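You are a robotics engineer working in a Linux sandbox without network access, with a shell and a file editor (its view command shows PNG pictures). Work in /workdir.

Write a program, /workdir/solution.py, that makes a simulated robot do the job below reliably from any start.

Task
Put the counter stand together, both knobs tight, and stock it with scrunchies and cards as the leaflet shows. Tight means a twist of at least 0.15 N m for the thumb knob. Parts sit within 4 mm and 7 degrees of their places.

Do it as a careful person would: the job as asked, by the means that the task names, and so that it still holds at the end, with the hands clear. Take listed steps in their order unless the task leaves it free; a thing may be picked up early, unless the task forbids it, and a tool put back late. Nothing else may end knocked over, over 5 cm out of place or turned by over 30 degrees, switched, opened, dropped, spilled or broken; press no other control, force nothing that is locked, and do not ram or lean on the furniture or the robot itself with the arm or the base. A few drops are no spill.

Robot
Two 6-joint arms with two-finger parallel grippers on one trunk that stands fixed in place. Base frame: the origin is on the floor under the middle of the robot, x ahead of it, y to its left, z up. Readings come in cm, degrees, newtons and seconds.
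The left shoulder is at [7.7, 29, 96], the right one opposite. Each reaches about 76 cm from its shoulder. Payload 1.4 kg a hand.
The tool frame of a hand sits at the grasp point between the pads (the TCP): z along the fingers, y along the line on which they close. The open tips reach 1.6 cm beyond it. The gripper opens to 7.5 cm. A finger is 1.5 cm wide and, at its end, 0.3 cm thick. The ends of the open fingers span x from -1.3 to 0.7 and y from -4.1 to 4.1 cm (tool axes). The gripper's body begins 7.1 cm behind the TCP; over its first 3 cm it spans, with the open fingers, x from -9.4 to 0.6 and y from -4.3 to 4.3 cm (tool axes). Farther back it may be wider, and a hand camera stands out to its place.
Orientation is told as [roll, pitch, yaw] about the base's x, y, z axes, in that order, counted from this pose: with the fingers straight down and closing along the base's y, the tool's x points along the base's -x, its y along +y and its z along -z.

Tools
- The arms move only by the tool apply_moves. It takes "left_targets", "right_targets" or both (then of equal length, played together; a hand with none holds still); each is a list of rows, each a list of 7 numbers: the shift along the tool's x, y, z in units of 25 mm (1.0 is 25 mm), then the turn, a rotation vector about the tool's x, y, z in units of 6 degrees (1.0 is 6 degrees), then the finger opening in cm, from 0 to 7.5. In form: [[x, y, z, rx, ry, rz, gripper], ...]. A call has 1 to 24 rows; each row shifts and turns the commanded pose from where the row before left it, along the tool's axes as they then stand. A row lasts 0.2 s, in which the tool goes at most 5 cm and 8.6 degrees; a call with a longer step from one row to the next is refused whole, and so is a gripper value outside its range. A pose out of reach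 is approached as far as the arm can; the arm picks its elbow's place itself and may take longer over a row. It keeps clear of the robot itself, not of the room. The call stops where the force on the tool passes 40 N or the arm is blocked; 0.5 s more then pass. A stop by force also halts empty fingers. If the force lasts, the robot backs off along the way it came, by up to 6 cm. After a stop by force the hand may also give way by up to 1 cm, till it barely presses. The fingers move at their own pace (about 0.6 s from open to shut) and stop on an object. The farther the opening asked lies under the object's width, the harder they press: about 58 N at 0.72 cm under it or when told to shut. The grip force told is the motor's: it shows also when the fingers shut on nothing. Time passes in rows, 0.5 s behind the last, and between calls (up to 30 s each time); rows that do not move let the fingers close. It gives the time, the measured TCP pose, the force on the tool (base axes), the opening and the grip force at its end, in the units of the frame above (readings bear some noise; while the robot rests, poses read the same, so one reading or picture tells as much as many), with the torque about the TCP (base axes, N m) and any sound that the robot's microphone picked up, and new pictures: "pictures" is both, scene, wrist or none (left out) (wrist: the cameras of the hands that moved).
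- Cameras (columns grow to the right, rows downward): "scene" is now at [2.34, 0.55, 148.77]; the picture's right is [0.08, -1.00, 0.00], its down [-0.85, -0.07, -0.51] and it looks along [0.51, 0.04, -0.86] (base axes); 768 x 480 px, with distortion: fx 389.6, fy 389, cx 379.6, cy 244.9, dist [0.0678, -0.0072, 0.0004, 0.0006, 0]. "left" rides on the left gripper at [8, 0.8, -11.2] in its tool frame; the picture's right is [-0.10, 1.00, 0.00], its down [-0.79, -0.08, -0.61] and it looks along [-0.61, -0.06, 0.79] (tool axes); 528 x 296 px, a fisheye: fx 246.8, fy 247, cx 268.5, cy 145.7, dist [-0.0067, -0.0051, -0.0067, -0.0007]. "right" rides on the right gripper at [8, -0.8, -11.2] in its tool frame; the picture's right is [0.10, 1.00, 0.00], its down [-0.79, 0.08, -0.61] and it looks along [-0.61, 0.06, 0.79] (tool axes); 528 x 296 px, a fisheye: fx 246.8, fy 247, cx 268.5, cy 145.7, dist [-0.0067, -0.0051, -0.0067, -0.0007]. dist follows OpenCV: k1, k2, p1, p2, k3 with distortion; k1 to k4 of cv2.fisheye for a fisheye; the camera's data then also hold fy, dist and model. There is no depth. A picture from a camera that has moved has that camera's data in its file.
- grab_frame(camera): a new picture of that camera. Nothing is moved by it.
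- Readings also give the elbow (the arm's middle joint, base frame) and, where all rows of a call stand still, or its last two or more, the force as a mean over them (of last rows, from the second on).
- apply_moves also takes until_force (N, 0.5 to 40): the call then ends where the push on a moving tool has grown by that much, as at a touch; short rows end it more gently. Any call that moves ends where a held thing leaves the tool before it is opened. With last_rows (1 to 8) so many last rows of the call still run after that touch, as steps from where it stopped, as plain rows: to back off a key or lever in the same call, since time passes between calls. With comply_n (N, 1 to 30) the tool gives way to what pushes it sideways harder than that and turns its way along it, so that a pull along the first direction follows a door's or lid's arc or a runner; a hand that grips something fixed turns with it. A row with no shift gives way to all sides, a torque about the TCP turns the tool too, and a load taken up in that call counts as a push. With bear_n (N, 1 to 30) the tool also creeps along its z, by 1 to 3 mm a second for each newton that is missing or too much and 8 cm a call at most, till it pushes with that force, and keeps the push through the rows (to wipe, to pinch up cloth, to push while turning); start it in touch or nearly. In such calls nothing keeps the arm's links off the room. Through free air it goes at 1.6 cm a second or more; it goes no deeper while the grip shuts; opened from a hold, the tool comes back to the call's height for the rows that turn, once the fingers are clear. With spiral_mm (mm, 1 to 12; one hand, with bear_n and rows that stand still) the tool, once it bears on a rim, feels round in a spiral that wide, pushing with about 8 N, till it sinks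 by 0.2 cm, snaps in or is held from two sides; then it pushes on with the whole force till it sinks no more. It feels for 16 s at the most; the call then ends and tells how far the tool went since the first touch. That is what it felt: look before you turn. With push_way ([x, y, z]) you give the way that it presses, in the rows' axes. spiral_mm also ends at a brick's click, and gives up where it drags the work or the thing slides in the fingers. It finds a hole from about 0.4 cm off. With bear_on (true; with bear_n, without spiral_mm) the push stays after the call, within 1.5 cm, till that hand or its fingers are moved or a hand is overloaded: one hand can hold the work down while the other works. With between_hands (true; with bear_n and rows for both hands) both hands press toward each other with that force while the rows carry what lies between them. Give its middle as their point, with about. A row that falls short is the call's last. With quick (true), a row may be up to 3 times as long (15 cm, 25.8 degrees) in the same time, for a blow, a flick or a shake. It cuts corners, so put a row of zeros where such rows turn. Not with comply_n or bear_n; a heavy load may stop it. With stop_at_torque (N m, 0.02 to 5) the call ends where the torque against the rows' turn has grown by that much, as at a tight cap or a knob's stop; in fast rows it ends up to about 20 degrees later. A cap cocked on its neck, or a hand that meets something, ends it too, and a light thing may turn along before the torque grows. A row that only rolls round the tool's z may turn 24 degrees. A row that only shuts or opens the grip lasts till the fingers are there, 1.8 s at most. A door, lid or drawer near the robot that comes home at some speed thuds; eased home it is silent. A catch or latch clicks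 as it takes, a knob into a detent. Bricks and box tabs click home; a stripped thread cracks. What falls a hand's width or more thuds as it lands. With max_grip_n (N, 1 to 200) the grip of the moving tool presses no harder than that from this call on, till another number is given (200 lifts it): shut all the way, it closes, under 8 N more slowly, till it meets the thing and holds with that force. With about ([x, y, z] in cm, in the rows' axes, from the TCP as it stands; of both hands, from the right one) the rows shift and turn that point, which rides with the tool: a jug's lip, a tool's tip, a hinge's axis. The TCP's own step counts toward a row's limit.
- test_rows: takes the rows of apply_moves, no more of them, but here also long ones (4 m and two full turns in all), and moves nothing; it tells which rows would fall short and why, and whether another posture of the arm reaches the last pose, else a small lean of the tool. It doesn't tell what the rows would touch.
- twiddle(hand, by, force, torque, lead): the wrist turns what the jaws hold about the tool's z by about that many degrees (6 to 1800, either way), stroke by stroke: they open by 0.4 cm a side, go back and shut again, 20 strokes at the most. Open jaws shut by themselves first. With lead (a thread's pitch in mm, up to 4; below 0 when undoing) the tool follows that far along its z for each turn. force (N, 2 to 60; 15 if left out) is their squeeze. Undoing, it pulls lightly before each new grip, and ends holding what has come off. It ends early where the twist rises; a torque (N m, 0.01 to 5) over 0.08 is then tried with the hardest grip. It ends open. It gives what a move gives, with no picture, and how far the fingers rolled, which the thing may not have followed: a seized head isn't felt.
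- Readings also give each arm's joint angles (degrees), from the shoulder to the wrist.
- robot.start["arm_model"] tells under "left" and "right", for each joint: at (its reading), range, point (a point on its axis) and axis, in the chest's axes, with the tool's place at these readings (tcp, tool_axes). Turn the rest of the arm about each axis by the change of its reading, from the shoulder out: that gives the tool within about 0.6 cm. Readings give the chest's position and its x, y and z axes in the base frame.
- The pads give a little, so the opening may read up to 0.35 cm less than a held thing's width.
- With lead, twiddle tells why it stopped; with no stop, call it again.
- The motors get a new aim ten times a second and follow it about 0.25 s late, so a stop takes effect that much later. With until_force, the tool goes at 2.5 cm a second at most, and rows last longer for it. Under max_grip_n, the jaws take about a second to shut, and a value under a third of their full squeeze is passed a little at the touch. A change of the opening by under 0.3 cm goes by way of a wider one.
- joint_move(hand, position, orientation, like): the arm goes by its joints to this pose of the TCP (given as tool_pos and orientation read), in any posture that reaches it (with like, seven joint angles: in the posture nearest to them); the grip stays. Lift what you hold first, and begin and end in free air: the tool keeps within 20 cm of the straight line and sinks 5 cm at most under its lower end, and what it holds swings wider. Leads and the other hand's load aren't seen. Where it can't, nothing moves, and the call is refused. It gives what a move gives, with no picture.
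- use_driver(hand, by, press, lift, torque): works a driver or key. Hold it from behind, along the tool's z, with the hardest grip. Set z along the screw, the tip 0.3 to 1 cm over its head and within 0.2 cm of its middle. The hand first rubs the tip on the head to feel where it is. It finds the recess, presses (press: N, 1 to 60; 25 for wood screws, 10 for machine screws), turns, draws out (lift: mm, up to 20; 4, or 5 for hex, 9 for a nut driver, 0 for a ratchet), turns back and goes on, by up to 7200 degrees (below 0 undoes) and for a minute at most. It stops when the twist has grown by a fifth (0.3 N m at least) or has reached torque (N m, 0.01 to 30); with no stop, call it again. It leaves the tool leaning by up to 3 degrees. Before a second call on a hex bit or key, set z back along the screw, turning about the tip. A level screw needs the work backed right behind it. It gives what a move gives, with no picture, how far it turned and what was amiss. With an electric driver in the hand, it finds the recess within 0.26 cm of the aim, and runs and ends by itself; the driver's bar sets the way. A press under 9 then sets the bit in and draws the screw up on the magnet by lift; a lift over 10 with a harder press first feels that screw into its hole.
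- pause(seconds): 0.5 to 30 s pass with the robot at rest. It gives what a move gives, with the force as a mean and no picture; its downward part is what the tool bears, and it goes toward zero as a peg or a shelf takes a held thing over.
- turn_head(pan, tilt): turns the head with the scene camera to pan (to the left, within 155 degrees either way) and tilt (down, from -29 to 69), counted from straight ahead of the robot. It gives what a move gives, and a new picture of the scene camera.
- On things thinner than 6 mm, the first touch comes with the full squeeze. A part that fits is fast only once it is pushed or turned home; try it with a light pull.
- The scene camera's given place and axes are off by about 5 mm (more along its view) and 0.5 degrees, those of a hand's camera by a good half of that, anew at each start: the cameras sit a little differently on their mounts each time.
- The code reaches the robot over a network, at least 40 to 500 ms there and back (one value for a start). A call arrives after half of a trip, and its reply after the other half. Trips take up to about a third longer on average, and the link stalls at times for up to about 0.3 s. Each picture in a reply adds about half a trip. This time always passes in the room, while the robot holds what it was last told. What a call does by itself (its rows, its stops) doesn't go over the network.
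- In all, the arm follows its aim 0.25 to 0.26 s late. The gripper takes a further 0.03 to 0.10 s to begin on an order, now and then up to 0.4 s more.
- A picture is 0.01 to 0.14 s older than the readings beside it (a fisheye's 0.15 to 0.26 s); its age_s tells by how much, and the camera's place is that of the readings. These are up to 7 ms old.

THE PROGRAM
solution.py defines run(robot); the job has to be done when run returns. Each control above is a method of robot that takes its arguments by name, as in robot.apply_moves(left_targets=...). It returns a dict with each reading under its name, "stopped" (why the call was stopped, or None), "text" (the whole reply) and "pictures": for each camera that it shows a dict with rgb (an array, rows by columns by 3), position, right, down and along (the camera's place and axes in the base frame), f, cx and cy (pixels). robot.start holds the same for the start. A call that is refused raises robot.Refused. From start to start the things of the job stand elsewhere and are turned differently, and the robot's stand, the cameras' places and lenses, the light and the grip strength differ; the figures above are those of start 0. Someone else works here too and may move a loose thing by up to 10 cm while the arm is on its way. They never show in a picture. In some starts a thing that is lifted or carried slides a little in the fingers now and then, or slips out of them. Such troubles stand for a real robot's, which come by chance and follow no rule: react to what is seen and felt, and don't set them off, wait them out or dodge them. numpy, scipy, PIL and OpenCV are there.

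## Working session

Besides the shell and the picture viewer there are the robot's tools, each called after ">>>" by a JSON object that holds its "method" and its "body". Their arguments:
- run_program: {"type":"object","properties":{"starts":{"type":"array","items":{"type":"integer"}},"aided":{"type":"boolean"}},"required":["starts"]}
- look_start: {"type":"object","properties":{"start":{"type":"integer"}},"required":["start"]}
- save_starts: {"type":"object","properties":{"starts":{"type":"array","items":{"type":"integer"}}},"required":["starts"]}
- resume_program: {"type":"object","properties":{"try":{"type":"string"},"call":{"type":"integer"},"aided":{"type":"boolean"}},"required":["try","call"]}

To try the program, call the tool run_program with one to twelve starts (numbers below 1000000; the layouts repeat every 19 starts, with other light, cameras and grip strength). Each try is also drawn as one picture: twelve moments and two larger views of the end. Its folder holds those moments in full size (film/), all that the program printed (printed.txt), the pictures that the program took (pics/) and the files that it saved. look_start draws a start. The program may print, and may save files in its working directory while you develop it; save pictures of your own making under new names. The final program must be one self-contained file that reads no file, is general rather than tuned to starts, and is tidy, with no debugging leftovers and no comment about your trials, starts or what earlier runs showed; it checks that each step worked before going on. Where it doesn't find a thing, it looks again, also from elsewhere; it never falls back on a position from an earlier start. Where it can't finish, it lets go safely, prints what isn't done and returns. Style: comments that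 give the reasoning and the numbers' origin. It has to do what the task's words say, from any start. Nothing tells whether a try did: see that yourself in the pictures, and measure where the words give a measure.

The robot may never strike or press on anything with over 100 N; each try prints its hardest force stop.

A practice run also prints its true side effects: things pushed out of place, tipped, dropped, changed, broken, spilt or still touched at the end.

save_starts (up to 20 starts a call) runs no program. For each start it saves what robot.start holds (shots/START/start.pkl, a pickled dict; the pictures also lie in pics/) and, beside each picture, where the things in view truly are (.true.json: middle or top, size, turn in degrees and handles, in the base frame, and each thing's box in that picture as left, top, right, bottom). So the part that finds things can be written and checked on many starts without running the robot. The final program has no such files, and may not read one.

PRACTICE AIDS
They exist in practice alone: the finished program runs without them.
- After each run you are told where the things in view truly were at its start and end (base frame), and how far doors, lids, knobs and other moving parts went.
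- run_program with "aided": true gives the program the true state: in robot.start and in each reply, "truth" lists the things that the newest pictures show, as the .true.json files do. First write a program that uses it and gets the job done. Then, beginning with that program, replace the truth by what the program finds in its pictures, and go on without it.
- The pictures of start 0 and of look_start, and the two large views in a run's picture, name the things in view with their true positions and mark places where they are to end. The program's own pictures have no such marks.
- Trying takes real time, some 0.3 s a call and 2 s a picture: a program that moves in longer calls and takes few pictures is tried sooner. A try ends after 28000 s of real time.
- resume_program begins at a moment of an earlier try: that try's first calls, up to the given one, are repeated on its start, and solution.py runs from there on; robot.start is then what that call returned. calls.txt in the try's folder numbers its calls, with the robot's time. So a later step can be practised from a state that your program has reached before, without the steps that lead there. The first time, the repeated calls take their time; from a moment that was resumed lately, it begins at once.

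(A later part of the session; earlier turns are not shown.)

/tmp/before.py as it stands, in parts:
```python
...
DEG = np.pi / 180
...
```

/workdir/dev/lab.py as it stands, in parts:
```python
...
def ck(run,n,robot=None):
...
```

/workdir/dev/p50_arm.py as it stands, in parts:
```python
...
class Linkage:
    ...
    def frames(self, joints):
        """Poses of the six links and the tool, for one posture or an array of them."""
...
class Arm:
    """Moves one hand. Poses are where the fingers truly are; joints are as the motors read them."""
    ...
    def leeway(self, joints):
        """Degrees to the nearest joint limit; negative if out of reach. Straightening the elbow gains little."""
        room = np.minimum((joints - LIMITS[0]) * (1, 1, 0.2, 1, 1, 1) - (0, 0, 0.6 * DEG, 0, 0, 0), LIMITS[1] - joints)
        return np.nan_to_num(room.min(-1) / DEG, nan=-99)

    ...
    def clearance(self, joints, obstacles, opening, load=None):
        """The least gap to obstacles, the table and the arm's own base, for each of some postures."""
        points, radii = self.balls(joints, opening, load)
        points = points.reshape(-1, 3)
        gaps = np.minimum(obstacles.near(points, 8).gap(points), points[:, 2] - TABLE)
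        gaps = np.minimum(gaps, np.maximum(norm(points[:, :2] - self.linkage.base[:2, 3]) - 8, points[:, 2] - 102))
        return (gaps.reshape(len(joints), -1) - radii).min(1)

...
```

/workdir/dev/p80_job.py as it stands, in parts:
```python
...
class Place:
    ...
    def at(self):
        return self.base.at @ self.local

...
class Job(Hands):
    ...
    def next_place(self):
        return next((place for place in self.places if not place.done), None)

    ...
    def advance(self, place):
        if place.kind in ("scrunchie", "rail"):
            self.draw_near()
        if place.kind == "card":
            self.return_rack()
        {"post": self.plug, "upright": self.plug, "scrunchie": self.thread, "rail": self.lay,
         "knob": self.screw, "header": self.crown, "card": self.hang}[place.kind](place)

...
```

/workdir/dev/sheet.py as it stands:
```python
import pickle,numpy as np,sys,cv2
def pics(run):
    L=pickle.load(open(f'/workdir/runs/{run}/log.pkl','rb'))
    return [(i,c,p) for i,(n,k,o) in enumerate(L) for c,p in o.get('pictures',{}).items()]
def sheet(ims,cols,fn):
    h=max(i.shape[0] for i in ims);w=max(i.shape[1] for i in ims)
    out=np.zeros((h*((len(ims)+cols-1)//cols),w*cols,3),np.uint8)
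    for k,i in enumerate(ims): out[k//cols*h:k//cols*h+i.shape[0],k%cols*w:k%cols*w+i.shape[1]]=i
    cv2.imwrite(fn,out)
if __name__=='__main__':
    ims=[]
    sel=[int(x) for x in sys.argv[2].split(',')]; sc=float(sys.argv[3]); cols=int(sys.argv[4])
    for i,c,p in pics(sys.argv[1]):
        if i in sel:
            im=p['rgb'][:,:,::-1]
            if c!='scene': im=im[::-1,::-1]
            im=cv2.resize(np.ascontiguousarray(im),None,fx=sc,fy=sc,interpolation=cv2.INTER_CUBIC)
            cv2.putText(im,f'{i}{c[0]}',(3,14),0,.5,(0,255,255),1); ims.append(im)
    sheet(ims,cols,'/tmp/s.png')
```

```bash
cd /workdir/dev; cat p50_arm.py
```

```text
# ---------------------------------------------------------------- the arms
# The chain of robot.start["arm_model"], brought to a posture with the upper arm upright
# and the rest level: each joint's place on the link before it, and its axis.
LINKS = (((0, 0, 0), 2), ((2, 0, 0), 1), ((0, 0, 26.4), 1), ((24.5, 0, 6), 1), ((7.4, 0, 0), 2), ((0, 0, 0), 0))
FLANGE = shift(16.63, 0, -4.4) @ turn(EY, 90)
LIMITS = np.array([[-120, -60, -66, -88, -88, -118], [120, 118, 76, 88, 88, 118]]) * DEG
MASSES = ((1, 1.3, (0, 0, 13)), (2, 1.0, (12, 0, 5)), (3, 0.45, (6, 0, 4)), (5, 1.1, (6, 0, -0.3)))  # link, kg, where
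FRICTION = np.array([0.25, 0.72, 0.52, 0.42, 0.42, 0.37]) * DEG  # how far each joint trails its command
BACKLASH = np.array([0.16, 0.05, 0.01, 0.04, 0.05, 0.03]) * DEG  # and how far the link trails the reading
DROOP = np.array([0, -0.15, -0.15, 0, 0, 0]) * DEG  # makes up for the weight that the motors leave uncarried
STIFFNESS = np.array([80, 80, 80, 10, 10, 10])  # N m per radian
WIDE = 7.5

# One finger with its pad in the plane y = 0, fitted to its outline in the hand cameras.
WAIST = [(0.4, 0, -0.37), (0.4, 0.66, -0.37), (-2.07, 0, -0.37), (-2.07, 0.4, -0.37)]
FINGER = [WAIST + [(0.4, 0, 1.55), (0.4, 0.3, 1.55), (-0.7, 0, 1.55), (-0.7, 0.1, 1.55)],
          WAIST + [(0.4, 0.3, -4.07), (0.4, 2.35, -4.07), (-4.55, 0.1, -4.07), (-4.55, 1.5, -4.07)]]
KNUCKLE = [(x, y, z) for x, z in ((0.6, -3.8), (-4.6, -3.8), (0.6, -7.2), (-9.4, -7.2), (-9.4, -5.8)) for y in (0, 2.9)]
FINGERS = {side: sum((solid("black", np.multiply(part, (1, side, 1))) for part in FINGER),
                     solid(None, np.multiply(KNUCKLE, (1, side, 1)))) for side in (-1, 1)}
PALM = (box(None, (-9.4, 0.8), (-4.6, 4.6), (-10, -5.9)) + box(None, (-7.6, -1.2), (-3.2, 3.2), (-20, -10))
        + box(None, (-1, 9.8), (-2, 2), (-13.3, -10.2)))
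LIMBS = {1: box(None, (-4.5, 4.5), (-5, 5), (-11, 31)), 2: box(None, (-4, 28), (-4.5, 4.5), (0, 10)),
         3: box(None, (-3.5, 11), (-4.5, 4.5), (-3.5, 9))}
DECK = box(None, (-8, 17.2), (-44, 44), (79.5, 84.6)) + box(None, (-6, 6), (-7, 7), (84, 155))

# The same as balls (x, y, z, radius), to keep the moving arm clear of things.
FINGER_BALLS = np.array([(-0.15, 0.15, 1.15, 0.42), (-0.15, 0.3, 0.2, 0.55), (-1.1, 0.25, 0.1, 0.5),
                         (-0.4, 0.65, -1.4, 0.8), (-2.1, 0.55, -1.5, 0.7), (-0.7, 1.2, -3.4, 1.2),
                         (-3.1, 1.0, -3.5, 1.1)] + [(x, 1.4, -6, 1.4) for x in (-0.7, -3.2, -5.7, -8.1)])
PALM_BALLS = np.array([(x, y, -8.3, 1.5) for x in (-0.7, -4.4, -8.1) for y in (-3, 0, 3)]
                      + [(-4.4, 0, -11.5, 3.2), (-4.4, 0, -16.6, 3.6), (8.3, -0.6, -11.7, 1.6),
                         (8.3, 0.6, -11.7, 1.6), (5, 0, -11.9, 1.3), (2, 0, -12, 1.3)])
LIMB_BALLS = {2: np.array([(0, 0, 0, 5.5), (8, 0, 6, 4), (16, 0, 6, 4), (24.5, 0, 6, 4.5)]),
              3: np.array([(7.4, 0, 5.5, 3.8), (3.5, 0, 3, 3.5)])}


class Trouble(Exception):
    """A step did not go as planned; whoever catches this looks again and starts it over."""


def tool_axes(yaw, tilt=0.0, roll=0.0):
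    """Fingers down, then swung `tilt` away from the camera's side, which faces heading `yaw`."""
    return turn(EZ, yaw) @ turn(EY, 180 - tilt) @ turn(EZ, roll)


def between(start, end, count):
    """Poses along a straight line, without the first."""
    twist = twist_to(start, end)
    return np.array([moved(start, twist * (i + 1) / count) for i in range(count)])


class Linkage:
    """An arm's kinematics and their errors: each joint has an offset and sags under its load."""

    def __init__(self, belief, sign):
        self.belief, self.base = belief, shift(6, 30 * sign, 96)
        self.lean = self.base @ turn(EY, -0.9) @ inv(self.base)
        self.offsets = Numbers(belief, np.array([0, 0.4, 0, 0.5, 0, 0]) * DEG,
                               np.array([0.75, 0.5, 0.9, 3.2, 1.7, 1.8]) * DEG)
        self.sag = Numbers(belief, np.array([0, 0.04, 0, 0.4, 0.75, 0]) * DEG,
                           np.array([0.01, 0.02, 0.12, 0.2, 0.2, 0.01]) * DEG)
        self.read, self.slack = np.zeros(6), np.zeros(6)

    def frames(self, joints):
        """Poses of the six links and the tool, for one posture or an array of them."""
        out, at = [], self.base
        for (offset, axis), value in zip(LINKS, np.moveaxis(joints, -1, 0)):
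            step = np.tile(pose(offset), np.shape(value) + (1, 1))
            a, b = (axis + 1) % 3, (axis + 2) % 3
            step[..., a, a] = step[..., b, b] = np.cos(value)
            step[..., b, a], step[..., a, b] = np.sin(value), -np.sin(value)
            at = at @ step
            out.append(at)
        return out + [at @ FLANGE]

    def solve(self, tools):
        """Joint angles for tool poses, elbow up; NaN where out of reach."""
        wrist = inv(self.base) @ tools @ inv(FLANGE)
        x, y, z = np.moveaxis(wrist[..., :3, 3], -1, 0)
        swing = np.arctan2(y, x)
        cos, sin = np.cos(swing)[..., None], np.sin(swing)[..., None]
        outward = cos * wrist[..., 0, :] + sin * wrist[..., 1, :]
        sideways = cos * wrist[..., 1, :] - sin * wrist[..., 0, :]
        pitch = np.arctan2(-wrist[..., 2, 0], outward[..., 0])
        out, up = np.hypot(x, y) - 2 - 7.4 * np.cos(pitch), z + 7.4 * np.sin(pitch)
        upper, fore, span = 26.4, np.hypot(24.5, 6), np.hypot(out, up)
        span = np.where((span > 8) & (span < upper + fore - 0.35), span, np.nan)
        shoulder = np.arctan2(out, up) - np.arccos((upper ** 2 + span ** 2 - fore ** 2) / (2 * upper * span))
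        slope = np.arctan2(upper * np.cos(shoulder) - up, out - upper * np.sin(shoulder)) + np.arctan2(6, 24.5)
        return np.stack([swing, shoulder, slope - shoulder, pitch - slope, np.arcsin(np.clip(sideways[..., 0], -1, 1)),
                         np.arctan2(-sideways[..., 2], sideways[..., 1])], -1)

    def loads(self, joints):
        """Gravity's torque on each joint, N m."""
        frames = self.frames(joints)
        out = np.zeros(np.shape(joints))
        for link, mass, where in MASSES:
            place = frames[link] @ np.r_[where, 1]
            for j in range(1, link + 1):
                lever, axis = place - frames[j][..., 3], frames[j][..., LINKS[j][1]]
                out[..., j] += 0.098 * mass * (lever[..., 0] * axis[..., 1] - lever[..., 1] * axis[..., 0])
        return out

    def error(self, joints):
        return self.offsets.values + self.sag.values * self.loads(joints)

    @property
    def at(self):
        return self.lean @ self.frames(self.read + self.error(self.read) + self.slack)[-1]

    def motion(self, joints):
        """The tool's twist for a unit turn of each joint."""
        frames = self.frames(joints)
        return np.transpose([twist_map(inv(frame) @ frames[-1])[:, 3 + axis]
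                             for frame, (_, axis) in zip(frames, LINKS)])

    def rates(self):
        motion = self.motion(self.read + self.error(self.read))
        out = np.zeros((6, len(self.belief.doubt)))
        out[:, self.offsets.slot], out[:, self.sag.slot] = motion, motion * self.loads(self.read)
        return out


class Arm:
    """Moves one hand. Poses are where the fingers truly are; joints are as the motors read them."""

    def __init__(self, rig, side):
        self.rig, self.side, self.sign = rig, side, 1 if side == "left" else -1
        self.linkage = Linkage(rig.belief, self.sign)
        self.mount = Node(rig.belief, self.linkage, np.eye(4), spread(0.4, 0.4))
        self.tool = Node(rig.belief, self.mount, np.eye(4), self.PLAY)
        self.load, self.hold, self.way_out = None, None, None
        self.dead_ends = []  # poses to which no way was found
        self.note(rig.robot.start)
        self.aim, self.opening = self.reading, WIDE
        self.goal, self.lead, self.trim = self.linkage.read, np.zeros(6), np.zeros(6)
        self.stale = np.inf
        self.bracket = inv(self.reading) @ View(rig.robot.start["pictures"][side]).at
        self.camera = Node(rig.belief, self.tool, self.bracket, spread(0.28, 0.28))

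    PLAY = spread(0.07, 0.16)  # what the calibration leaves unexplained from posture to posture

    def note(self, reply):
        """Takes in the readings of a reply."""
        if self.side + "_tool_pos" in reply:
            self.width = reply[self.side + "_gripper_width"]
            self.force = np.array(reply[self.side + "_contact_force"])
            self.torque = np.array(reply[self.side + "_ft_torque"])
            axes = Rotation.from_euler("xyz", reply[self.side + "_orientation"], degrees=True).as_matrix()
            joints = np.delete(reply[self.side + "_joint angles"], 2) - np.array([0, 0, 90, 0, 90, 0])
            self.read(pose(reply[self.side + "_tool_pos"], axes) @ tool_axes(0),
                      joints * [-self.sign, 1, 1, 1, self.sign, -self.sign] * DEG, 1.0)

    def read(self, reading, joints, trust):
        """Joint angles and the tool's pose are both told rounded; together they are finer."""
        scale = np.repeat([0.1, 1.0], 3)
        rates = scale[:, None] * self.linkage.motion(joints)
        miss = scale * twist_to(self.linkage.frames(joints)[-1], reading)
        joints = joints + np.linalg.solve(rates.T @ rates + trust * np.eye(6), rates.T @ miss)
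        keep = np.exp(-abs(joints - self.linkage.read).sum() / (30 * DEG))
        self.reading, self.linkage.read = reading, joints
        self.tool.local = moved(np.eye(4), keep * twist_to(np.eye(4), self.tool.local))
        self.tool.loosen((1 - keep ** 2) * self.PLAY, keep)

    @property
    def at(self):
        return self.tool.at

    def joints_for(self, tools):
        joints = self.linkage.solve(inv(self.linkage.lean) @ tools @ inv(self.mount.local @ self.tool.local))
        return joints - self.linkage.error(joints)

    def leeway(self, joints):
        """Degrees to the nearest joint limit; negative if out of reach. Straightening the elbow gains little."""
        room = np.minimum((joints - LIMITS[0]) * (1, 1, 0.2, 1, 1, 1) - (0, 0, 0.6 * DEG, 0, 0, 0), LIMITS[1] - joints)
        return np.nan_to_num(room.min(-1) / DEG, nan=-99)

    def fingers(self):
        return sum((FINGERS[side].placed(shift(y=side * self.width / 2)) for side in (-1, 1)), PALM)

    def body(self):
        frames = self.linkage.frames(self.linkage.read)
        return sum((limb.bulk(frames[link]) for link, limb in LIMBS.items()), self.fingers().bulk(self.at))

    def balls(self, joints, opening, load=None):
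        """Middles, for each of some postures, and radii of the balls of hand and forearm and a load's points."""
        frames = self.linkage.lean @ self.linkage.frames(joints + self.linkage.error(joints))
        hand = [PALM_BALLS] + [(FINGER_BALLS + (0, opening / 2, 0, 0)) * (1, side, 1, 1) for side in (-1, 1)]
        if load is not None:
            hand.append(np.c_[load, np.zeros(len(load))])
        groups = [(frames[-1] @ self.mount.local, np.concatenate(hand))]
        groups += [(frames[link], balls) for link, balls in LIMB_BALLS.items()]
        return (np.concatenate([balls[:, :3] @ at[:, :3, :3].transpose(0, 2, 1) + at[:, None, :3, 3]
                                for at, balls in groups], 1), np.concatenate([balls[:, 3] for _, balls in groups]))

    def clearance(self, joints, obstacles, opening, load=None):
        """The least gap to obstacles, the table and the arm's own base, for each of some postures."""
        points, radii = self.balls(joints, opening, load)
        points = points.reshape(-1, 3)
        gaps = np.minimum(obstacles.near(points, 8).gap(points), points[:, 2] - TABLE)
        gaps = np.minimum(gaps, np.maximum(norm(points[:, :2] - self.linkage.base[:2, 3]) - 8, points[:, 2] - 102))
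        return (gaps.reshape(len(joints), -1) - radii).min(1)

    def apart(self, joints, others=None):
        """The least gap to the other arm, for each of some postures of this one or of both."""
        other = self.rig.other(self)
        mine, radii = self.balls(joints, WIDE, self.carried())
        its, its_radii = other.balls(other.linkage.read[None] if others is None else others, WIDE, other.carried())
        return (norm(mine[:, :, None] - its[:, None]) - radii[:, None] - its_radii).min((1, 2))

    def rows(self, aims):
        """Rows for apply_moves that lead through commanded poses."""
        rows = []
        for aim in aims:
            twist = twist_to(self.aim, aim)
            count = int(max(norm(twist[:3]) / 4.8, norm(twist[3:]) / (8.3 * DEG))) + 1
            for step in between(self.aim, aim, count):
                twist, self.aim = twist_to(self.aim, step), step
                rows.append([*(twist[:3] / 2.5).round(5).tolist(), *(twist[3:] / (6 * DEG)).round(5).tolist(),
                             float(self.opening)])
        self.stale += len(rows)
        return rows

    def lose_aim(self):
        """The robot has moved its command itself; the reading is the best guess of it."""
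        self.aim, self.stale = self.reading, np.inf
        self.goal, self.lead = self.linkage.read, np.zeros(6)

    def steps(self, commands):
        """Rows for commanded joint angles."""
        joints = self.linkage.read
        for command in commands:
            step = np.clip(joints, command - FRICTION, command + FRICTION) - joints
            joints, self.linkage.slack = joints + step, np.clip(self.linkage.slack - step, -BACKLASH, BACKLASH)
        return self.rows(self.linkage.frames(np.clip(commands, *LIMITS))[-1])

    def leading(self, postures):
        """Commands for postures, each joint led by the friction that holds it back."""
        commands = []
        for joints in postures:
            self.lead = np.clip(self.lead + 4 * (joints - self.goal), -FRICTION, FRICTION)
            self.goal = joints
            commands.append(joints + self.lead + self.trim)
        return commands + commands[-1:]  # a still row lets the arm catch up

    def play(self, commands, **options):
        return self.rig.move({self: self.steps(commands)}, **options)

    def follow(self, postures, **options):
        return self.play(self.leading(postures), **options)

    def reach(self, tools):
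        joints = self.joints_for(tools)
        if self.leeway(joints).min() < -1:
            raise Trouble(f"the {self.side} arm does not reach")
        return joints

    def line(self, target, step=1.0, **options):
        """Moves the tool straight to a pose, `step` cm a row."""
        twist = twist_to(self.at, target)
        count = int(max(norm(twist[:3]), norm(twist[3:]) / (4 * DEG)) / step) + 1
        return self.follow(self.reach(between(self.at, target, count)), **options)

    def home_in(self, target, back=EZ, within=0.1, about=np.zeros(3), tries=3):
        """Brings a point of the tool exactly to its place, coming from the side `back`.

        The joints stick and then jump by some millimetres, so nudging does not converge.
        The same short run-up, repeated with the last miss taken off, does.
        """
        goal = self.reach(target)
        run_up = self.reach(pose(back) @ target) - goal
        way = np.where(run_up < 0, 1, -1)
        goal = goal + way * BACKLASH
        run_up = -way * (2 * FRICTION + np.maximum(abs(run_up), 0.35 * DEG))
        for _ in range(tries):
            self.goal, self.lead = goal, way * FRICTION
            self.play([goal + self.lead + self.trim + part * run_up for part in (1, 1, 0.55, 0.28, 0.1, 0, 0)])
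            miss = put(target, about) - put(self.at, about)
            if norm(np.cross(miss, unit(back))).max() < within and norm(miss).max() < within + 0.15:
                return
            self.trim = np.clip(self.trim + 0.75 * (goal - self.linkage.read), -3.5 * FRICTION, 3.5 * FRICTION)

    def peck(self, target, about, depth, offsets=(0, 0.06, -0.06)):
        """Takes points of the tool straight down through their places. Tells whether they sank in.

        Only the three middle joints move in that, so a stroke strays in their plane alone.
        It is rehearsed to just above the place, and then made at a few offsets in that plane.
        """
        self.take_aim()
        self.home_in(shift(z=0.8) @ target, within=0.05, about=about, tries=5)
        still, out, shifted = self.goal, np.array([np.cos(self.goal[0]), np.sin(self.goal[0]), 0]), target
        middle = np.array([0, 1, 1, 1, 0, 0])
        self.lead = self.lead * middle  # the others would creep on under their lead

        def stroke(offset, end):
            heights = np.r_[1.2, 1.2, np.arange(1.0, end - 0.01, -0.2)]
            postures = self.reach(np.array([pose(offset * out + height * EZ) @ shifted for height in heights]))
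            self.follow(np.where(middle, postures, still))
            return np.reshape(put(self.at, about) - put(target, about), (-1, 3))

        for _ in range(3):
            miss = stroke(0, 0.2).mean(0) - 0.2 * EZ
            dbg('  rehearsed', miss, miss @ out, np.cross(out, miss)[2])
            shifted = pose(-0.7 * (miss @ out * out + miss[2] * EZ)) @ shifted
            if abs(miss @ out) < 0.05:
                break
        for offset in offsets:
            ends = stroke(offset, -depth)
            dbg('  pecked', offset, ends.ravel())
            if ends[:, 2].max() < -0.45 * depth:
                return True
        return False

    def press(self, tools, forces, about=np.zeros(3), led=False):
        """Goes through poses, a row each, pushing at a point of the tool with forces in N.

        The joints are springs, so a push is a command beyond the pose. Each joint is wound
        up by its own share; a plain step downward would swing the soft wrist aside.
        """
        postures = self.reach(np.array(tools))
        wind = []
        for joints, tool, force in zip(postures, tools, np.broadcast_to(forces, (len(tools), 3))):
            torques = force @ (twist_map(pose(about, tool[:3, :3].T)) @ self.linkage.motion(joints))[:3] / 100
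            wind.append(torques / STIFFNESS)
        if led:
            return self.play(np.add(self.leading(postures)[:-1], wind))
        self.goal, self.lead = postures[-1], np.zeros(6)
        return self.play(postures + DROOP + wind)

    def touch_down(self, tool):
        """Sinks from a pose onto what lies just under it, with a push of 2.5 N, and eases off there."""
        self.press([tool] * 7, np.outer((0.5, 1, 1.5, 2, 2.5, 2.5, 2.5), -EZ), led=True)
        dbg('touched', (self.at - tool)[:3, 3], self.force)
        self.press([self.at] * 2, -0.5 * EZ)

    def twist(self):
        """N m against a clockwise turn: the mean of what is told and of how far the last joint is wound up."""
        return (self.torque[2] + STIFFNESS[5] * (self.linkage.solve(self.aim) - self.linkage.read)[5]) / 2

    def grip(self, opening, **options):
        self.opening = opening
        return self.rig.move({self: self.rows([self.aim])}, **options)

    def take_aim(self):
        """Rows are steps from a command that is never told; a joint move sets it outright.

        The command also creeps by some tenths of a millimetre in a hundred rows.
        """
        if self.stale > 100:
            angles = Rotation.from_matrix((self.reading @ inv(tool_axes(0)))[:3, :3]).as_euler("xyz", degrees=True)
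            aim, goal = self.reading, self.linkage.read
            try:
                reply = self.rig.call("joint_move", hand=self.side, position=aim[:3, 3].tolist(),
                                      orientation=angles.tolist())
            except self.rig.robot.Refused:
                return
            self.aim, self.goal, self.lead, self.stale = aim, goal, np.zeros(6), np.inf if reply["stopped"] else 0

    def back_out(self):
        """After a step that broke off: both hands let go of fixed things, and this one leaves the way it came in."""
        for arm in self.rig.arms:
            if not arm.load and arm.opening == 0:
                arm.grip(min(arm.width + 1.2, WIDE))
        way, self.way_out = self.way_out, None
        for part in () if way is None else (1, 0.6, 0.3):
            if self.leeway(self.joints_for(pose(part * way) @ self.at)) > 0:
                return self.line(pose(part * way) @ self.at, 0.5)

    def carried(self):
        return put(self.load.local, self.load.skin) if self.load else None

    def route(self, goal, obstacles):
        """Corner postures of a free way: straight if possible, else arched, else by chance."""
        start, load, opening = self.linkage.read, self.carried(), max(self.width, self.opening)
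        ends = self.clearance(np.array([start, goal]), obstacles, opening, load) - 0.15
        tools = self.linkage.frames(np.array([start, goal]))[-1]

        def free(a, b, margin):
            joints = np.linspace(a, b, int(abs(b - a) @ (50, 50, 40, 25, 20, 12) / 2) + 2)
            # Near either end, as much room as there is at that end will do.
            need = np.min([ends[i] + abs(joints - end).sum(1) * 4 for i, end in enumerate((start, goal))], 0)
            return (self.clearance(joints, obstacles, opening, load) >= np.minimum(need, margin)).all()

        if free(start, goal, 1.8):
            return [goal]
        random = np.random.default_rng(1)
        trees = [[start]], [[goal]]
        for attempt in range(800):
            end, margin = attempt % 2, 1.8 - 0.4 * (attempt // 200)
            if attempt % 200 < 80:
                jog = random.normal(size=3) * (attempt % 200 // 8) * (0.6, 0.6, 0) + (0, 0, 3 + attempt % 8 * 2.5)
                corner, way = self.linkage.solve(pose(jog) @ tools[end]), trees[end][0]
            else:
                way = trees[end][random.integers(len(trees[end]))]
                corner = way[-1] + random.normal(size=6) * 20 * DEG
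            corner = np.clip(corner, LIMITS[0] + 3 * DEG, LIMITS[1] - 3 * DEG)
            if np.isnan(corner).any() or not free(way[-1], corner, margin):
                continue
            trees[end].append(way + [corner])
            for other in sorted(trees[1 - end], key=lambda other: len(other) + abs(other[-1] - corner).sum())[:3]:
                if free(corner, other[-1], margin):
                    corners = way + [corner] + other[::-1]
                    return (corners[::-1] if end else corners)[1:]
        return []

    def travel(self, target, opening=None, right_of_way=True):
        """Goes to a pose round whatever is in the way."""
        self.opening = self.opening if opening is None else opening
        goal, self.way_out = self.reach(target), None
        if right_of_way and self.apart(np.linspace(self.linkage.read, goal, 9)[1:]).min() < 4:
            self.rig.park(self.rig.other(self))
        self.take_aim()
        self.trim = 0.4 * self.trim + 0.6 * DROOP
        postures, corners = [self.linkage.read], self.route(goal, self.rig.obstacles(self))
        if not corners:
            self.dead_ends.append(target)
            raise Trouble(f"no free way for the {self.side} arm")
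        for corner in corners:
            fine = np.linspace(postures[-1], corner, 13)
            tools = self.linkage.frames(fine)[-1]
            steps = np.array([twist_to(a, b) for a, b in zip(tools, tools[1:])])
            rows = int(12 * max(norm(steps[:, :3]).max() / 4, norm(steps[:, 3:]).max() / (7.6 * DEG))) + 1
            postures += list(np.linspace(postures[-1], corner, rows + 1)[1:])
        # A half-length last row keeps the arm from overshooting.
        reply = self.follow(postures[1:-1] + [0.25 * postures[-2] + 0.75 * goal, goal])
        if reply["stopped"] or norm(self.at[:3, 3] - target[:3, 3]) > 2.5:
            raise Trouble(f"the {self.side} arm stopped on its way: {reply['stopped']}")
```

```bash
cd /workdir/dev; grep -n "    def " p80_job.py | tr '\n' ' '; sed -n 106,262p p80_job.py
```

```text
17:    def __init__(self, name, kind, colour, base, local): 22:    def at(self): 25:    def takes(self, thing): 29:    def filled(self): 33:    def done(self): 39:    def __init__(self, robot): 45:        def pair(kind, colours, base, socket, height): 61:    def begin(self): 79:    def bring(self, place, back, short=np.eye(4)): 90:    def plug(self, place): 100:        def leaning(way, lean, inset, up, sway=0.0): 104:        def ease(way): 109:        def depth(): 156:    def handles(self, arm, peg, track, tilt, swing): 164:    def knob_reach(self, at): 169:    def find_track(self): 179:        def leg(a, b): 208:    def holds(self, arm, pegs, track): 230:    def haul(self, track): 266:    def outlook(self, thing, spots, end): 279:    def draw_near(self): 295:    def thread(self, place): 315:    def lay(self, place): 324:        def over(up, aside=(0, 0)): 327:        def height(sway): 359:    def sway(self, cm): 365:    def stroke(self, arm, place,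 grip): 375:    def start_knob(self, place): 384:        def over(up, yaw=yaws[0]): 387:        def look(*others): 393:        def comes_along(yaw): 422:    def screw(self, place): 463:    def slide_rack(self, end): 491:    def present_header(self, header, goal): 513:    def return_rack(self): 520:    def crown(self, place): 533:        def dipped(slant, inset, up): 537:        def heights(): 570:    def hook_on(self, place, short): 575:        def before(out, up=CARD_PLAY): 578:        def hole(): 602:    def hang(self, place): 637:    def locate(self, view, thing): 648:    def next_place(self): 651:    def recover(self): 675:    def inspect(self): 683:    def advance(self, place): 691:    def work(self): 717:    def leave(self):             leeway = arm.leeway(joints).min()
            return leeway if leeway < 0 else min(leeway / 10, arm.clearance(joints, self.solids([peg]), 2).min())

        def depth():
            return -(inv(self.plinth.at @ mouth) @ peg.at)[2, 3]

        way = max(range(45, 405, 30 if peg.round else 90), key=ease)
        along, across, _ = (self.plinth.at @ mouth @ turn(EZ, way))[:3, :3].T
        arm.line(leaning(way, lean, 0.5, 1.2))
        sights = put(self.plinth.at @ mouth, [(0, 0, 0.3), (0, 0, 2)])
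        eyes = [arm] + (self.watch(self.other(arm), sights, arm.camera) or [None])
        for _ in range(5):
            peg.loosen(peg.jolt(0.2, 3))
            self.look(eyes, self.plinth, peg)
            arm.line(leaning(way, lean, 0.5, 0.8))
            self.look(eyes, self.plinth, peg)
            foot = peg.local[:3, 3]
            arm.home_in(leaning(way, lean, 0.5, 0.3), about=foot, within=0.12)
            arm.line(leaning(way, lean, 0.5, -0.5), 0.2)
            arm.press([leaning(way, lean, 0.5 * (1 - i / 7), -0.25) for i in range(8)],
                      [min(i / 2, 2) * along + shake * across - 3.5 * EZ
                       for i, shake in enumerate((0, 0, 1, -1, 1, -1, 0.5, 0))], foot)
            arm.press([leaning(way, lean - (lean + 2) * i / 11, 0, -0.3, 1.5 * np.sin(i * np.pi / 2))
                       for i in range(12)], 1.5 * along - 4.5 * EZ, foot)
            dbg('stood', depth())
            for force in (5, 6, 7):
                arm.press([leaning(60 * i, 2 * (i < 11), 0, -depth() - 0.5) for i in range(12)], -force * EZ, foot)
                dbg('wiggled', depth())
                if depth() > SOCKET_DEPTH - 0.2:
                    break
            arm.press([arm.at] * 3, 0 * EZ)
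            self.plinth.loosen(self.plinth.jolt(0.2, 0.5))
            peg.loosen(peg.jolt(0.2, 2))
            self.look(eyes, self.plinth, peg)
            dbg('seen', depth(), rel(peg, self.plinth.at @ seat))
            miss = (inv(self.plinth.at @ seat) @ peg.at)[:3, 3]
            if miss[2] < -0.7:
                break  # it has met nothing, so it does not sit in the fingers as thought
            if miss[2] < 0.5 and norm(miss[:2]) < 0.8:
                hook('plugged', self, arm, peg, eyes, seat)
                self.release(arm, self.plinth, -3 * arm.at[:3, 2] + EZ)
                peg.attach(self.plinth, seat, spread(0.03, 0.5))  # let go, it stands straight on its flat foot
                if self.look(eyes, peg) is False:
                    place.thing = None
                    raise self.lose(peg, "has not stayed in its socket")
                return
            aside = np.clip(aside - 0.7 * miss[:2], -0.45, 0.45)  # friction would make it miss the same way again
            arm.line(shift(z=depth() + 1.2) @ arm.at, 0.6)
        raise Trouble(f"the {place.name} does not go in")

    def handles(self, arm, peg, track, tilt, swing):
        """Tool poses that hold a peg while the plinth follows a track. A post may turn in the fingers."""
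        pegs = track @ peg.local
        if not peg.round:
            return pegs @ pads((0, 0, 9), swing, tilt, 0.8)
        points = (pegs @ shift(z=5))[:, :3, 3]
        return np.array([pads(point, heading(point - arm.linkage.base[:3, 3]) + swing, tilt, 0.8) for point in points])

    def knob_reach(self, at):
        """How far the harder knob is from its arm's base, with the plinth at a pose."""
        return max(norm((put(at, (SQUARE_SOCKET[0], arm.sign * SQUARE_SOCKET[1], 0)) - arm.linkage.base[:3, 3])[:2])
                   for arm in self.arms)

    def find_track(self):
        """Poses that lead the plinth to the work spot, past the rack and over few loose things."""
        loose = [thing for thing in self.things[2:] if thing.state == "loose" and not thing.parent]
        firm = self.solids(loose + [thing for thing in self.things if self.plinth in (thing, thing.parent)])
        skins = [put(thing.at, thing.skin) * (1, 1, 0) + (0, 0, TABLE + 1) for thing in loose]
        start = np.r_[self.plinth.at[:2, 3], heading(self.plinth.at[:, 0])]
        rim = self.plinth.skin[self.plinth.skin[:, 2] < 1] + EZ
        least = min(firm.gap(put(self.plinth.at, rim)).min() - 0.2, 2)
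        legs = {}

        def leg(a, b):
            if (a, b) not in legs:
                count = int(max(norm(np.subtract(a, b)[:2]) / 0.8, abs(a[2] - b[2]) / 2.5)) + 1
                track = np.array([shift(x, y, TABLE) @ turn(EZ, yaw) for x, y, yaw in np.linspace(a, b, count + 1)[1:]])
                swept = sum((self.plinth.shape.bulk(at) for at in track[::-3]), Shape())
                clear = firm.gap(np.concatenate([put(at, rim) for at in track[::-2]])).min() > least
                hit = {thing for thing, skin in zip(loose, skins) if clear and swept.gap(skin).min() < 2}
                legs[a, b] = track, swept, hit, clear
            return legs[a, b]

        options = []
        for goal in itertools.product((36, 38, 40), range(-4, 9, 2)):
            if self.knob_reach(shift(*goal)) > KNOB_REACH - 1.5:
                continue
            pivots = [goal, (start[0], goal[1]), (goal[0], start[1])]
            if abs(start[2]) > 45:  # it faces away, and needs room to be turned round
                pivots = itertools.product((43, 46), range(-9, 16, 3))
            for pivot, yaw in itertools.product(pivots, (-360, 0, 360)):
                if abs(yaw - start[2]) < 200:
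                    stops = [tuple(start), (*pivot, start[2]), (*pivot, yaw), (*goal, yaw)]
                    tracks, swept, hit, clear = zip(*map(leg, stops, stops[1:]))
                    if all(clear):
                        track, hit = np.concatenate(tracks), set().union(*hit)
                        cost = norm(np.subtract(goal, WORK_SPOT)) + 4 * len(hit) + 0.1 * len(track)
                        options.append((cost, track, sum(swept, Shape()), [thing for thing in loose if thing in hit]))
        if not options:
            raise Trouble("no room to draw the plinth near")
        return min(options, key=lambda option: option[0])[1:]

    def holds(self, arm, pegs, track):
        """The best ways for an arm to hold one of some pegs: (poses that it lasts, ease, joints, how)."""
        stand = [thing for thing in self.things if self.plinth in (thing, thing.parent)]
        room, options = self.solids(stand), []
        for peg in pegs:
            others = sum((thing.shape.bulk(inv(self.plinth.at) @ thing.at)
                          for thing in stand if thing is not peg), Shape())
            styles = (range(-10, 61, 10), range(-60, 61, 20)) if peg.round else (range(40, 71, 10), range(0, 360, 90))
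            for tilt, swing in itertools.product(*styles):
                tools = self.handles(arm, peg, track, tilt, swing)
                joints = arm.joints_for(np.array([tools, tools @ shift(z=-4)]))
                fine = (arm.leeway(joints).min(0) > 2).cumprod().astype(bool)
                if fine.any():
                    points, radii = arm.balls(joints[0, fine], 3.6)
                    gaps = others.gap(np.concatenate([put(inv(at), some) for at, some in zip(track, points)]))
                    gaps = (gaps.reshape(-1, len(radii)) - radii).min(1)
                    fine[fine] = np.minimum(gaps, arm.clearance(joints[0, fine], room, 3.6)) > 1
                unsteady = arm.leeway(joints[0, 0]) < 4.5  # an arm at full stretch sways as it closes in
                ease = -abs(tilt - 25) - (abs(swing) if peg.round else 100) - 600 * unsteady
                options.append((fine.cumprod().sum(), ease, joints[0], (arm, peg, tilt, swing)))
        return sorted(options, key=lambda option: option[:2])[-20:]

    def haul(self, track):
        """Slides the plinth along a track, a hand on a peg at either end, as far as one hold allows."""
        ends = [[place.thing for place in self.places[side:4:2]] for side in (0, 1)]
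        options = []
        for order in (ends, ends[::-1]):
            for a, b in itertools.product(*(self.holds(arm, pegs, track) for arm, pegs in zip(self.arms, order))):
                count = min(a[0], b[0])
                count = count and (self.left.apart(a[2][:count], b[2][:count]) > 5).cumprod().sum()
                options.append((count, a[1] + b[1], (a[3], b[3])))
        count, _, grips = max(options, key=lambda option: option[0] + option[1] / 20 + 10 * (option[0] == len(track)))
        dbg('haul', count, len(track), [(h[1].kind, h[2:]) for h in grips])
        if count < min(len(track), 3):
            raise Trouble("the hands cannot take the plinth by its pegs")
        for arm, peg, *style in grips:
            tool = self.handles(arm, peg, self.plinth.at[None], *style)[0]
            self.close_in(arm, peg, inv(peg.at) @ tool, 3.6, -tool[:3, 2], right_of_way=arm is self.left)
        for arm, peg, *_ in grips:
            arm.grip(0, max_grip_n=8)  # lightly, so that the pegs can turn between the pads
            if abs(arm.width - 1.6) > 0.6:
                raise self.lose(peg, "is not in its socket")
        self.move({arm: arm.steps(arm.leading(arm.reach(self.handles(arm, peg, track[:count], *style))))
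                   for arm, peg, *style in grips})
        lag = sum(norm((self.handles(arm, peg, track[:count], *style) - arm.at)[:, :3, 3])
                  for arm, peg, *style in grips)
        at = track[lag.argmin()]
        dbg('hauled', lag.argmin(), lag.min(), at[:2, 3], heading(at[:, 0]))
        self.plinth.attach(None, at, self.plinth.sliding(at, 0.7, 2))
        for arm in self.arms:
            arm.press([arm.at] * 2, 0 * EZ)
            arm.grip(3.6)
        for arm in self.arms:
            arm.line(arm.at @ shift(z=-4))
        if not self.look(self.arms, self.plinth):
```

```bash
cd /workdir/dev; sed -n '463,519p;602,738p' p80_job.py
```

```text
    def slide_rack(self, end):
        """Slides the rack to a pose by the foot of a card, which is pushed down so that it stays in its slot."""
        twist, arm = twist_to(self.rack.at, end), self.nearest(self.rack)
        track = between(self.rack.at, end, int(max(norm(twist[:3]) / 0.3, norm(twist[3:]) / (1.5 * DEG))) + 2)
        options = []
        for card, tilt in itertools.product(self.all("card", "loose"), (25, 35, 45)):
            grip = pads((0, 0, 2.6), 0, tilt, 0.7)
            joints = arm.joints_for(track @ card.local @ grip)
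            if card.parent and arm.clearance(joints[:1], self.solids([card]), 6)[0] > 0.1:
                options.append((min(arm.leeway(joints).min(), 10) - tilt / 100, card, grip))
        if not options:
            raise Trouble("the rack cannot be moved")
        _, card, grip = max(options, key=lambda option: option[0])
        self.close_in(arm, card, grip, 6.0, -(card.at @ grip)[:3, 2])
        arm.grip(0, max_grip_n=30)
        tools = track @ card.local @ grip
        arm.press(tools, 3 * unit(np.gradient(tools[:, :3, 3], axis=0)) - 3.5 * EZ, led=True)
        dbg('slid', card, twist[:2], twist[5] / DEG, (arm.at - tools[-1])[:3, 3], arm.force)
        arm.press([arm.at] * 2, -EZ)
        at = arm.at @ inv(card.local @ grip)
        at = shift(*at[:2, 3], TABLE) @ turn(EZ, heading(at[:, 0]))
        self.rack.attach(None, at, self.rack.sliding(at, 0.6, 3))
        arm.grip(6.0)
        arm.line(arm.at @ shift(z=-4))
        if not self.look([arm], self.rack):
            raise self.lose(self.rack, "did not follow the hand")
        dbg('rack', rel(self.rack, end), tr('card'))

    def present_header(self, header, goal):
        """The nearest pose of the rack at which the fingers can take the header flat between them.

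        The arm needs some cm of reach to spare, for it grows unsteady as its elbow straightens.
        """
        arm, rack = self.nearest(self.rack), self.rack
        obstacles = self.solids([thing for thing in self.things if rack in (thing, thing.parent)])
        least = min(obstacles.gap(put(rack.at, rack.skin)).min() - 0.1, 2)
        onward = self.costs(arm, header, goal, GRIPS["header"], 2.5 * EZ)[:, 0] < np.inf
        grips = header.local @ np.array([grip.at for grip in GRIPS["header"]])[onward]
        moves = np.array(list(itertools.product(range(-20, 5), range(-8, 9), range(-60, 21, 4))))
        ends = np.array([shift(x, y) @ rack.at @ turn(EZ, yaw) for x, y, yaw in moves])
        leeway = np.min([arm.leeway(arm.joints_for(shift(z=up) @ ends[:, None] @ grips)) for up in (0, 4)], 0)
        leeway = leeway.max(1, initial=0)
        effort = norm(moves * (1, 1, 0.25)) + 6 * moves.any(1) - 4 * np.minimum(leeway, 8)
        for i in np.argsort(effort):
            if leeway[i] > 3 and (not moves[i].any() or self.table.gap(put(ends[i], rack.skin)).max() < -1 and all(
                    obstacles.gap(put(at, rack.skin)).min() > least for at in between(rack.at, ends[i], 6))):
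                dbg('present', moves[i], leeway[i])
                return ends[i] if moves[i].any() else None
        raise Trouble("the header is out of reach")

    def return_rack(self):
        for _ in range(3 * (self.rack_stood is not None)):
            off = twist_to(self.rack_stood, self.rack.at)
            if norm(off[:3]) > 2 or norm(off[3:]) > 10 * DEG:
                self.slide_rack(self.rack_stood)
        self.rack_stood = None

    def hang(self, place):
        """Hangs a card near the tip of its hook, clear of its neighbours, and pushes it on to its place.

        A card keeps any twist that it gets on a hook. The push with two fingertips squares it.
        """
        if not place.filled:
            for each in self.places:  # the fingers may brush the neighbours, so these are looked at again
                each.finished &= each.kind != "card" or abs(each.local[1, 3] - place.local[1, 3]) > 6
            self.hook_on(place, 1.2)
        card = place.thing
        tips = [shift(-0.32, 0, CARD_HOLE) @ tool_axes(0, tilt) @ shift(0.7, 0, -1.55) for tilt in (38, 46, 55)]
        tips, arm = max(itertools.product(tips, self.arms[::-1]),
                        key=lambda pair: min(pair[1].leeway(pair[1].joints_for(place.at @ pair[0])), 4))
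        for attempt in range(4):
            arm.opening, before = 6.0, place.at @ shift(x=-3.5) @ tips
            (arm.travel if norm((arm.at - before)[:3, 3]) > 4 else arm.line)(before)
            card.loosen(spread(0.15, (2, 2, 8)))
            if not self.look([arm], card):
                raise self.lose(card, "is not on its hook")
            dbg('hangs', rel(card, place.at), [t for t in tr('hang') if abs(t[0][1] - card.at[1, 3]) < 2.5])
            out, _, _, askew, _, twisted = twist_to(place.at, card.at)
            if out > -0.25 and abs(twisted) < 3.5 * DEG:
                place.finished = True
                return
            arm.opening = 2.2 * np.cos(twisted)  # halfway between the hook and either edge
            # It hangs askew if the hook is off the middle of the hole, 3.5 cm above the card's centre
            # of gravity. The fingertips take it along sideways by that much as it slides.
            push = max(-out, 0.1) + 0.08 * attempt * (out < -0.25)  # friction would leave it as short again
            way = np.array([1, np.clip(3.5 * askew / push, -0.4, 0.4) * (abs(twisted) < 15 * DEG), 0])
            arm.home_in(place.at @ pose(out * EX - 2 * way) @ tips, -place.at[:3, :3] @ way, within=0.15)
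            arm.line(place.at @ pose(out * EX + push * way) @ tips, 0.1)
            card.attach(self.rail, place.local @ shift(x=(inv(place.at) @ arm.at @ inv(tips))[0, 3]), spread(0.15, 2))
            arm.line(place.at @ shift(x=-1.5) @ tips, 0.15)
        raise Trouble(f"the {place.name} does not hang square")

    def locate(self, view, thing):
        """A lost part may be in its place after all. A scrunchie may even have dropped there."""
        for place in self.places:
            dropped_in = thing.kind == "scrunchie" and thing.fallen and place.takes(thing)
            if place.thing is thing or dropped_in and place is self.next_place():
                thing.attach(place.base, place.seat, spread((1.0 if thing.kind == "card" else 0.15, 0.15, 0.15), 2))
                if self.observe(view, thing, spread(0, 0)).good:
                    place.thing, thing.state, thing.fallen = thing, "home", False
                    return
        super().locate(view, thing)

    def next_place(self):
        return next((place for place in self.places if not place.done), None)

    def recover(self):
        """Clears the view and finds every part again, looking from elsewhere for those that are lost."""
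        dropped = [thing for thing in self.things if thing.state == "lost" and thing.fallen]
        for arm in self.arms:
            arm.back_out()
        with contextlib.suppress(Trouble):  # either arm may have to wait for the other to leave
            self.park(self.right)
        for arm in self.arms:
            self.park(arm)
        self.survey(self.view())
        for arm, x, y in itertools.product(self.arms, (40, 52), (12, 35)):
            if not arm.load and any(thing.state == "lost" for thing in self.things):
                arm.travel(shift(x - 10, y * arm.sign, 104) @ tool_axes((y - 35) * arm.sign, x - 10), WIDE)
                self.survey(self.view(arm))
        for arm in self.arms:
            if arm.load and arm.load.kind not in ("header", "card"):  # it may sit badly in the fingers
                dropped.append(arm.load)
                with contextlib.suppress(Trouble):
                    self.put_down(arm, self.spots(arm.load))
        for thing in self.things:
            thing.fallen |= thing.state == "lost"  # the next search tries its other ways to lie too
            if thing in dropped and thing.state == "loose":
                self.study(thing)

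    def inspect(self):
        """Looks, with the arms out of the way, whether all that has been done still holds."""
        done = [place for place in self.places if place.done]
        self.recover()
        for place in done:
            if not place.done:
                raise Trouble(f"the {place.name} has left its place")

    def advance(self, place):
        if place.kind in ("scrunchie", "rail"):
            self.draw_near()
        if place.kind == "card":
            self.return_rack()
        {"post": self.plug, "upright": self.plug, "scrunchie": self.thread, "rail": self.lay,
         "knob": self.screw, "header": self.crown, "card": self.hang}[place.kind](place)

    def work(self):
        """Fills the places in order. After a setback it looks round and starts that step over."""
        setbacks, upset = [], True
        while True:
            place = self.next_place()
            if setbacks.count(place) == PATIENCE:
                return
            try:
                if not self.calibrated:
                    self.begin()
                elif upset:
                    upset = False
                    self.recover()
                elif place:
                    checkpoint(self, place.name)
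                    self.advance(place)
                    if all(each.done for each in self.places if each.kind == place.kind):
                        self.inspect()
                else:
                    return
            except (Trouble, self.robot.Refused, np.linalg.LinAlgError) as trouble:
                print(f"Setback: {trouble}.")
                dbg('TROUBLE', trouble)
                setbacks.append(place)
                upset = True

    def leave(self):
        """Sets down what the hands still hold, takes them away, and tells what is left to do."""
        for arm in self.arms:
            try:
                arm.back_out()
                if arm.load:
                    spots = self.spots(arm.load)  # a card cannot be laid flat; stood on its edge, it lies down itself
                    self.put_down(arm, spots + [at @ inv(arm.load.rests[0]) for at in spots])
                self.park(arm)
            except (Trouble, self.robot.Refused) as trouble:
                print(f"The {arm.side} hand is not clear: {trouble}.")
        undone = [place.name for place in self.places if not place.done]
        print(f"Not done: {', '.join(undone)}." if undone else "The stand is built and stocked.")


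def run(robot):
    job = Job(robot)
    try:
        job.work()
        checkpoint(job, 'end')
    finally:
        job.leave()
```

```bash
cd /workdir/dev; cat > t_121.py <<'E'
from lab import *
import traceback
dbg=print; checkpoint=hook=lambda *a:None
class F(Fake):
    def __getattr__(s,n): 
        def f(**k): raise KeyError('call '+n)
        return f
job=ck('058_start121',864,F())
for a in job.arms: a.stale=0; print(a.side,a.at[:3,3],a.linkage.read/DEG,a.width)
old=Arm.route
def route(s,goal,obs):
    r=old(s,goal,obs); print('route',s.side,goal/DEG,s.linkage.frames(goal)[-1][:3,3],s.clearance(np.array([s.linkage.read,goal]),obs,max(s.width,s.opening)),s.opening,s.leeway(goal),len(r)); return r
Arm.route=route
try: job.advance(job.next_place())
except Exception: print(traceback.format_exc()[-1100:])
E
timeout 300 python3 t_121.py; ./D 058.129 955 1070 200 | head -50
```

```text
left [ 26.97  45.79 102.17] [ 43.25  -8.12  12.18  73.56 -19.92  57.56] 7.51
right [ 27.07 -45.98 102.15] [-40.02  -8.1   11.59  67.53  20.4  -64.19] 1.32
route right [ -3.53  21.66  30.77   4.38 -11.51  15.48] [ 46.78 -34.69  82.43] [12.22  0.64] 6.0 18.75419248869798 0
Traceback (most recent call last):
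  File "/workdir/dev/t_121.py", line 14, in <module>
    try: job.advance(job.next_place())
         ~~~~~~~~~~~^^^^^^^^^^^^^^^^^^
  File "/workdir/dev/p80_job.py", line 687, in advance
    self.return_rack()
    ~~~~~~~~~~~~~~~~^^
  File "/workdir/dev/p80_job.py", line 517, in return_rack
    self.slide_rack(self.rack_stood)
    ~~~~~~~~~~~~~~~^^^^^^^^^^^^^^^^^
  File "/workdir/dev/p80_job.py", line 476, in slide_rack
    self.close_in(arm, card, grip, 6.0, -(card.at @ grip)[:3, 2])
    ~~~~~~~~~~~~~^^^^^^^^^^^^^^^^^^^^^^^^^^^^^^^^^^^^^^^^^^^^^^^^
  File "/workdir/dev/p70_hands.py", line 91, in close_in
    arm.travel(pose(4 * back) @ thing.at @ at, opening, right_of_way)
    ~~~~~~~~~~^^^^^^^^^^^^^^^^^^^^^^^^^^^^^^^^^^^^^^^^^^^^^^^^^^^^^^^
  File "/workdir/dev/p50_arm.py", line 418, in travel
    raise Trouble(f"no free way for the {self.side} arm")
lab.Trouble: no free way for the right arm

[968] slid green card [-3.7 -0.09] 5.67 [ 1.31 -0.06 0.09] [ 7.5 -1.1 4.7]
[972] rack [ 3.48 0.08 0.03 -0.01 0.05 -3.58] [([43.4, 1.7, 94.2], [91.2, 97.2], -88.0), ([62.0, -33.0, 78.8], [74.6, 83.1], -118.0), ([60.2, -27.1, 76.2], [75.8, 76.6], 155.0), ([56.0, -30.1, 78.8], 
[981] slid green card [-3.47 -0.29] 3.58 [ 0.42 -0.25 -0.07] [ 7.9 -1.6 2.8]
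[985] rack [ 0.65 -0.39 0.03 -0. 0.05 -1.96] [([43.4, 1.7, 94.2], [91.2, 97.2], -88.0), ([59.3, -32.3, 78.8], [74.6, 83.1], -116.0), ([57.4, -26.5, 76.2], [75.8, 76.6], 157.0), ([53.1, -29.3, 78.8], [
[997] TROUBLE the orange card was missed by the fingers
[1001] CHECKPOINT orange card
[1014] TROUBLE the orange card was missed by the fingers
[1017] CHECKPOINT orange card
[1030] TROUBLE the orange card was missed by the fingers
[1034] CHECKPOINT orange card
[1047] TROUBLE the orange card was missed by the fingers
[1050] CHECKPOINT orange card
[1064] TROUBLE the orange card was missed by the fingers
[1064] CHECKPOINT end
[1067] cpu 110.17
```

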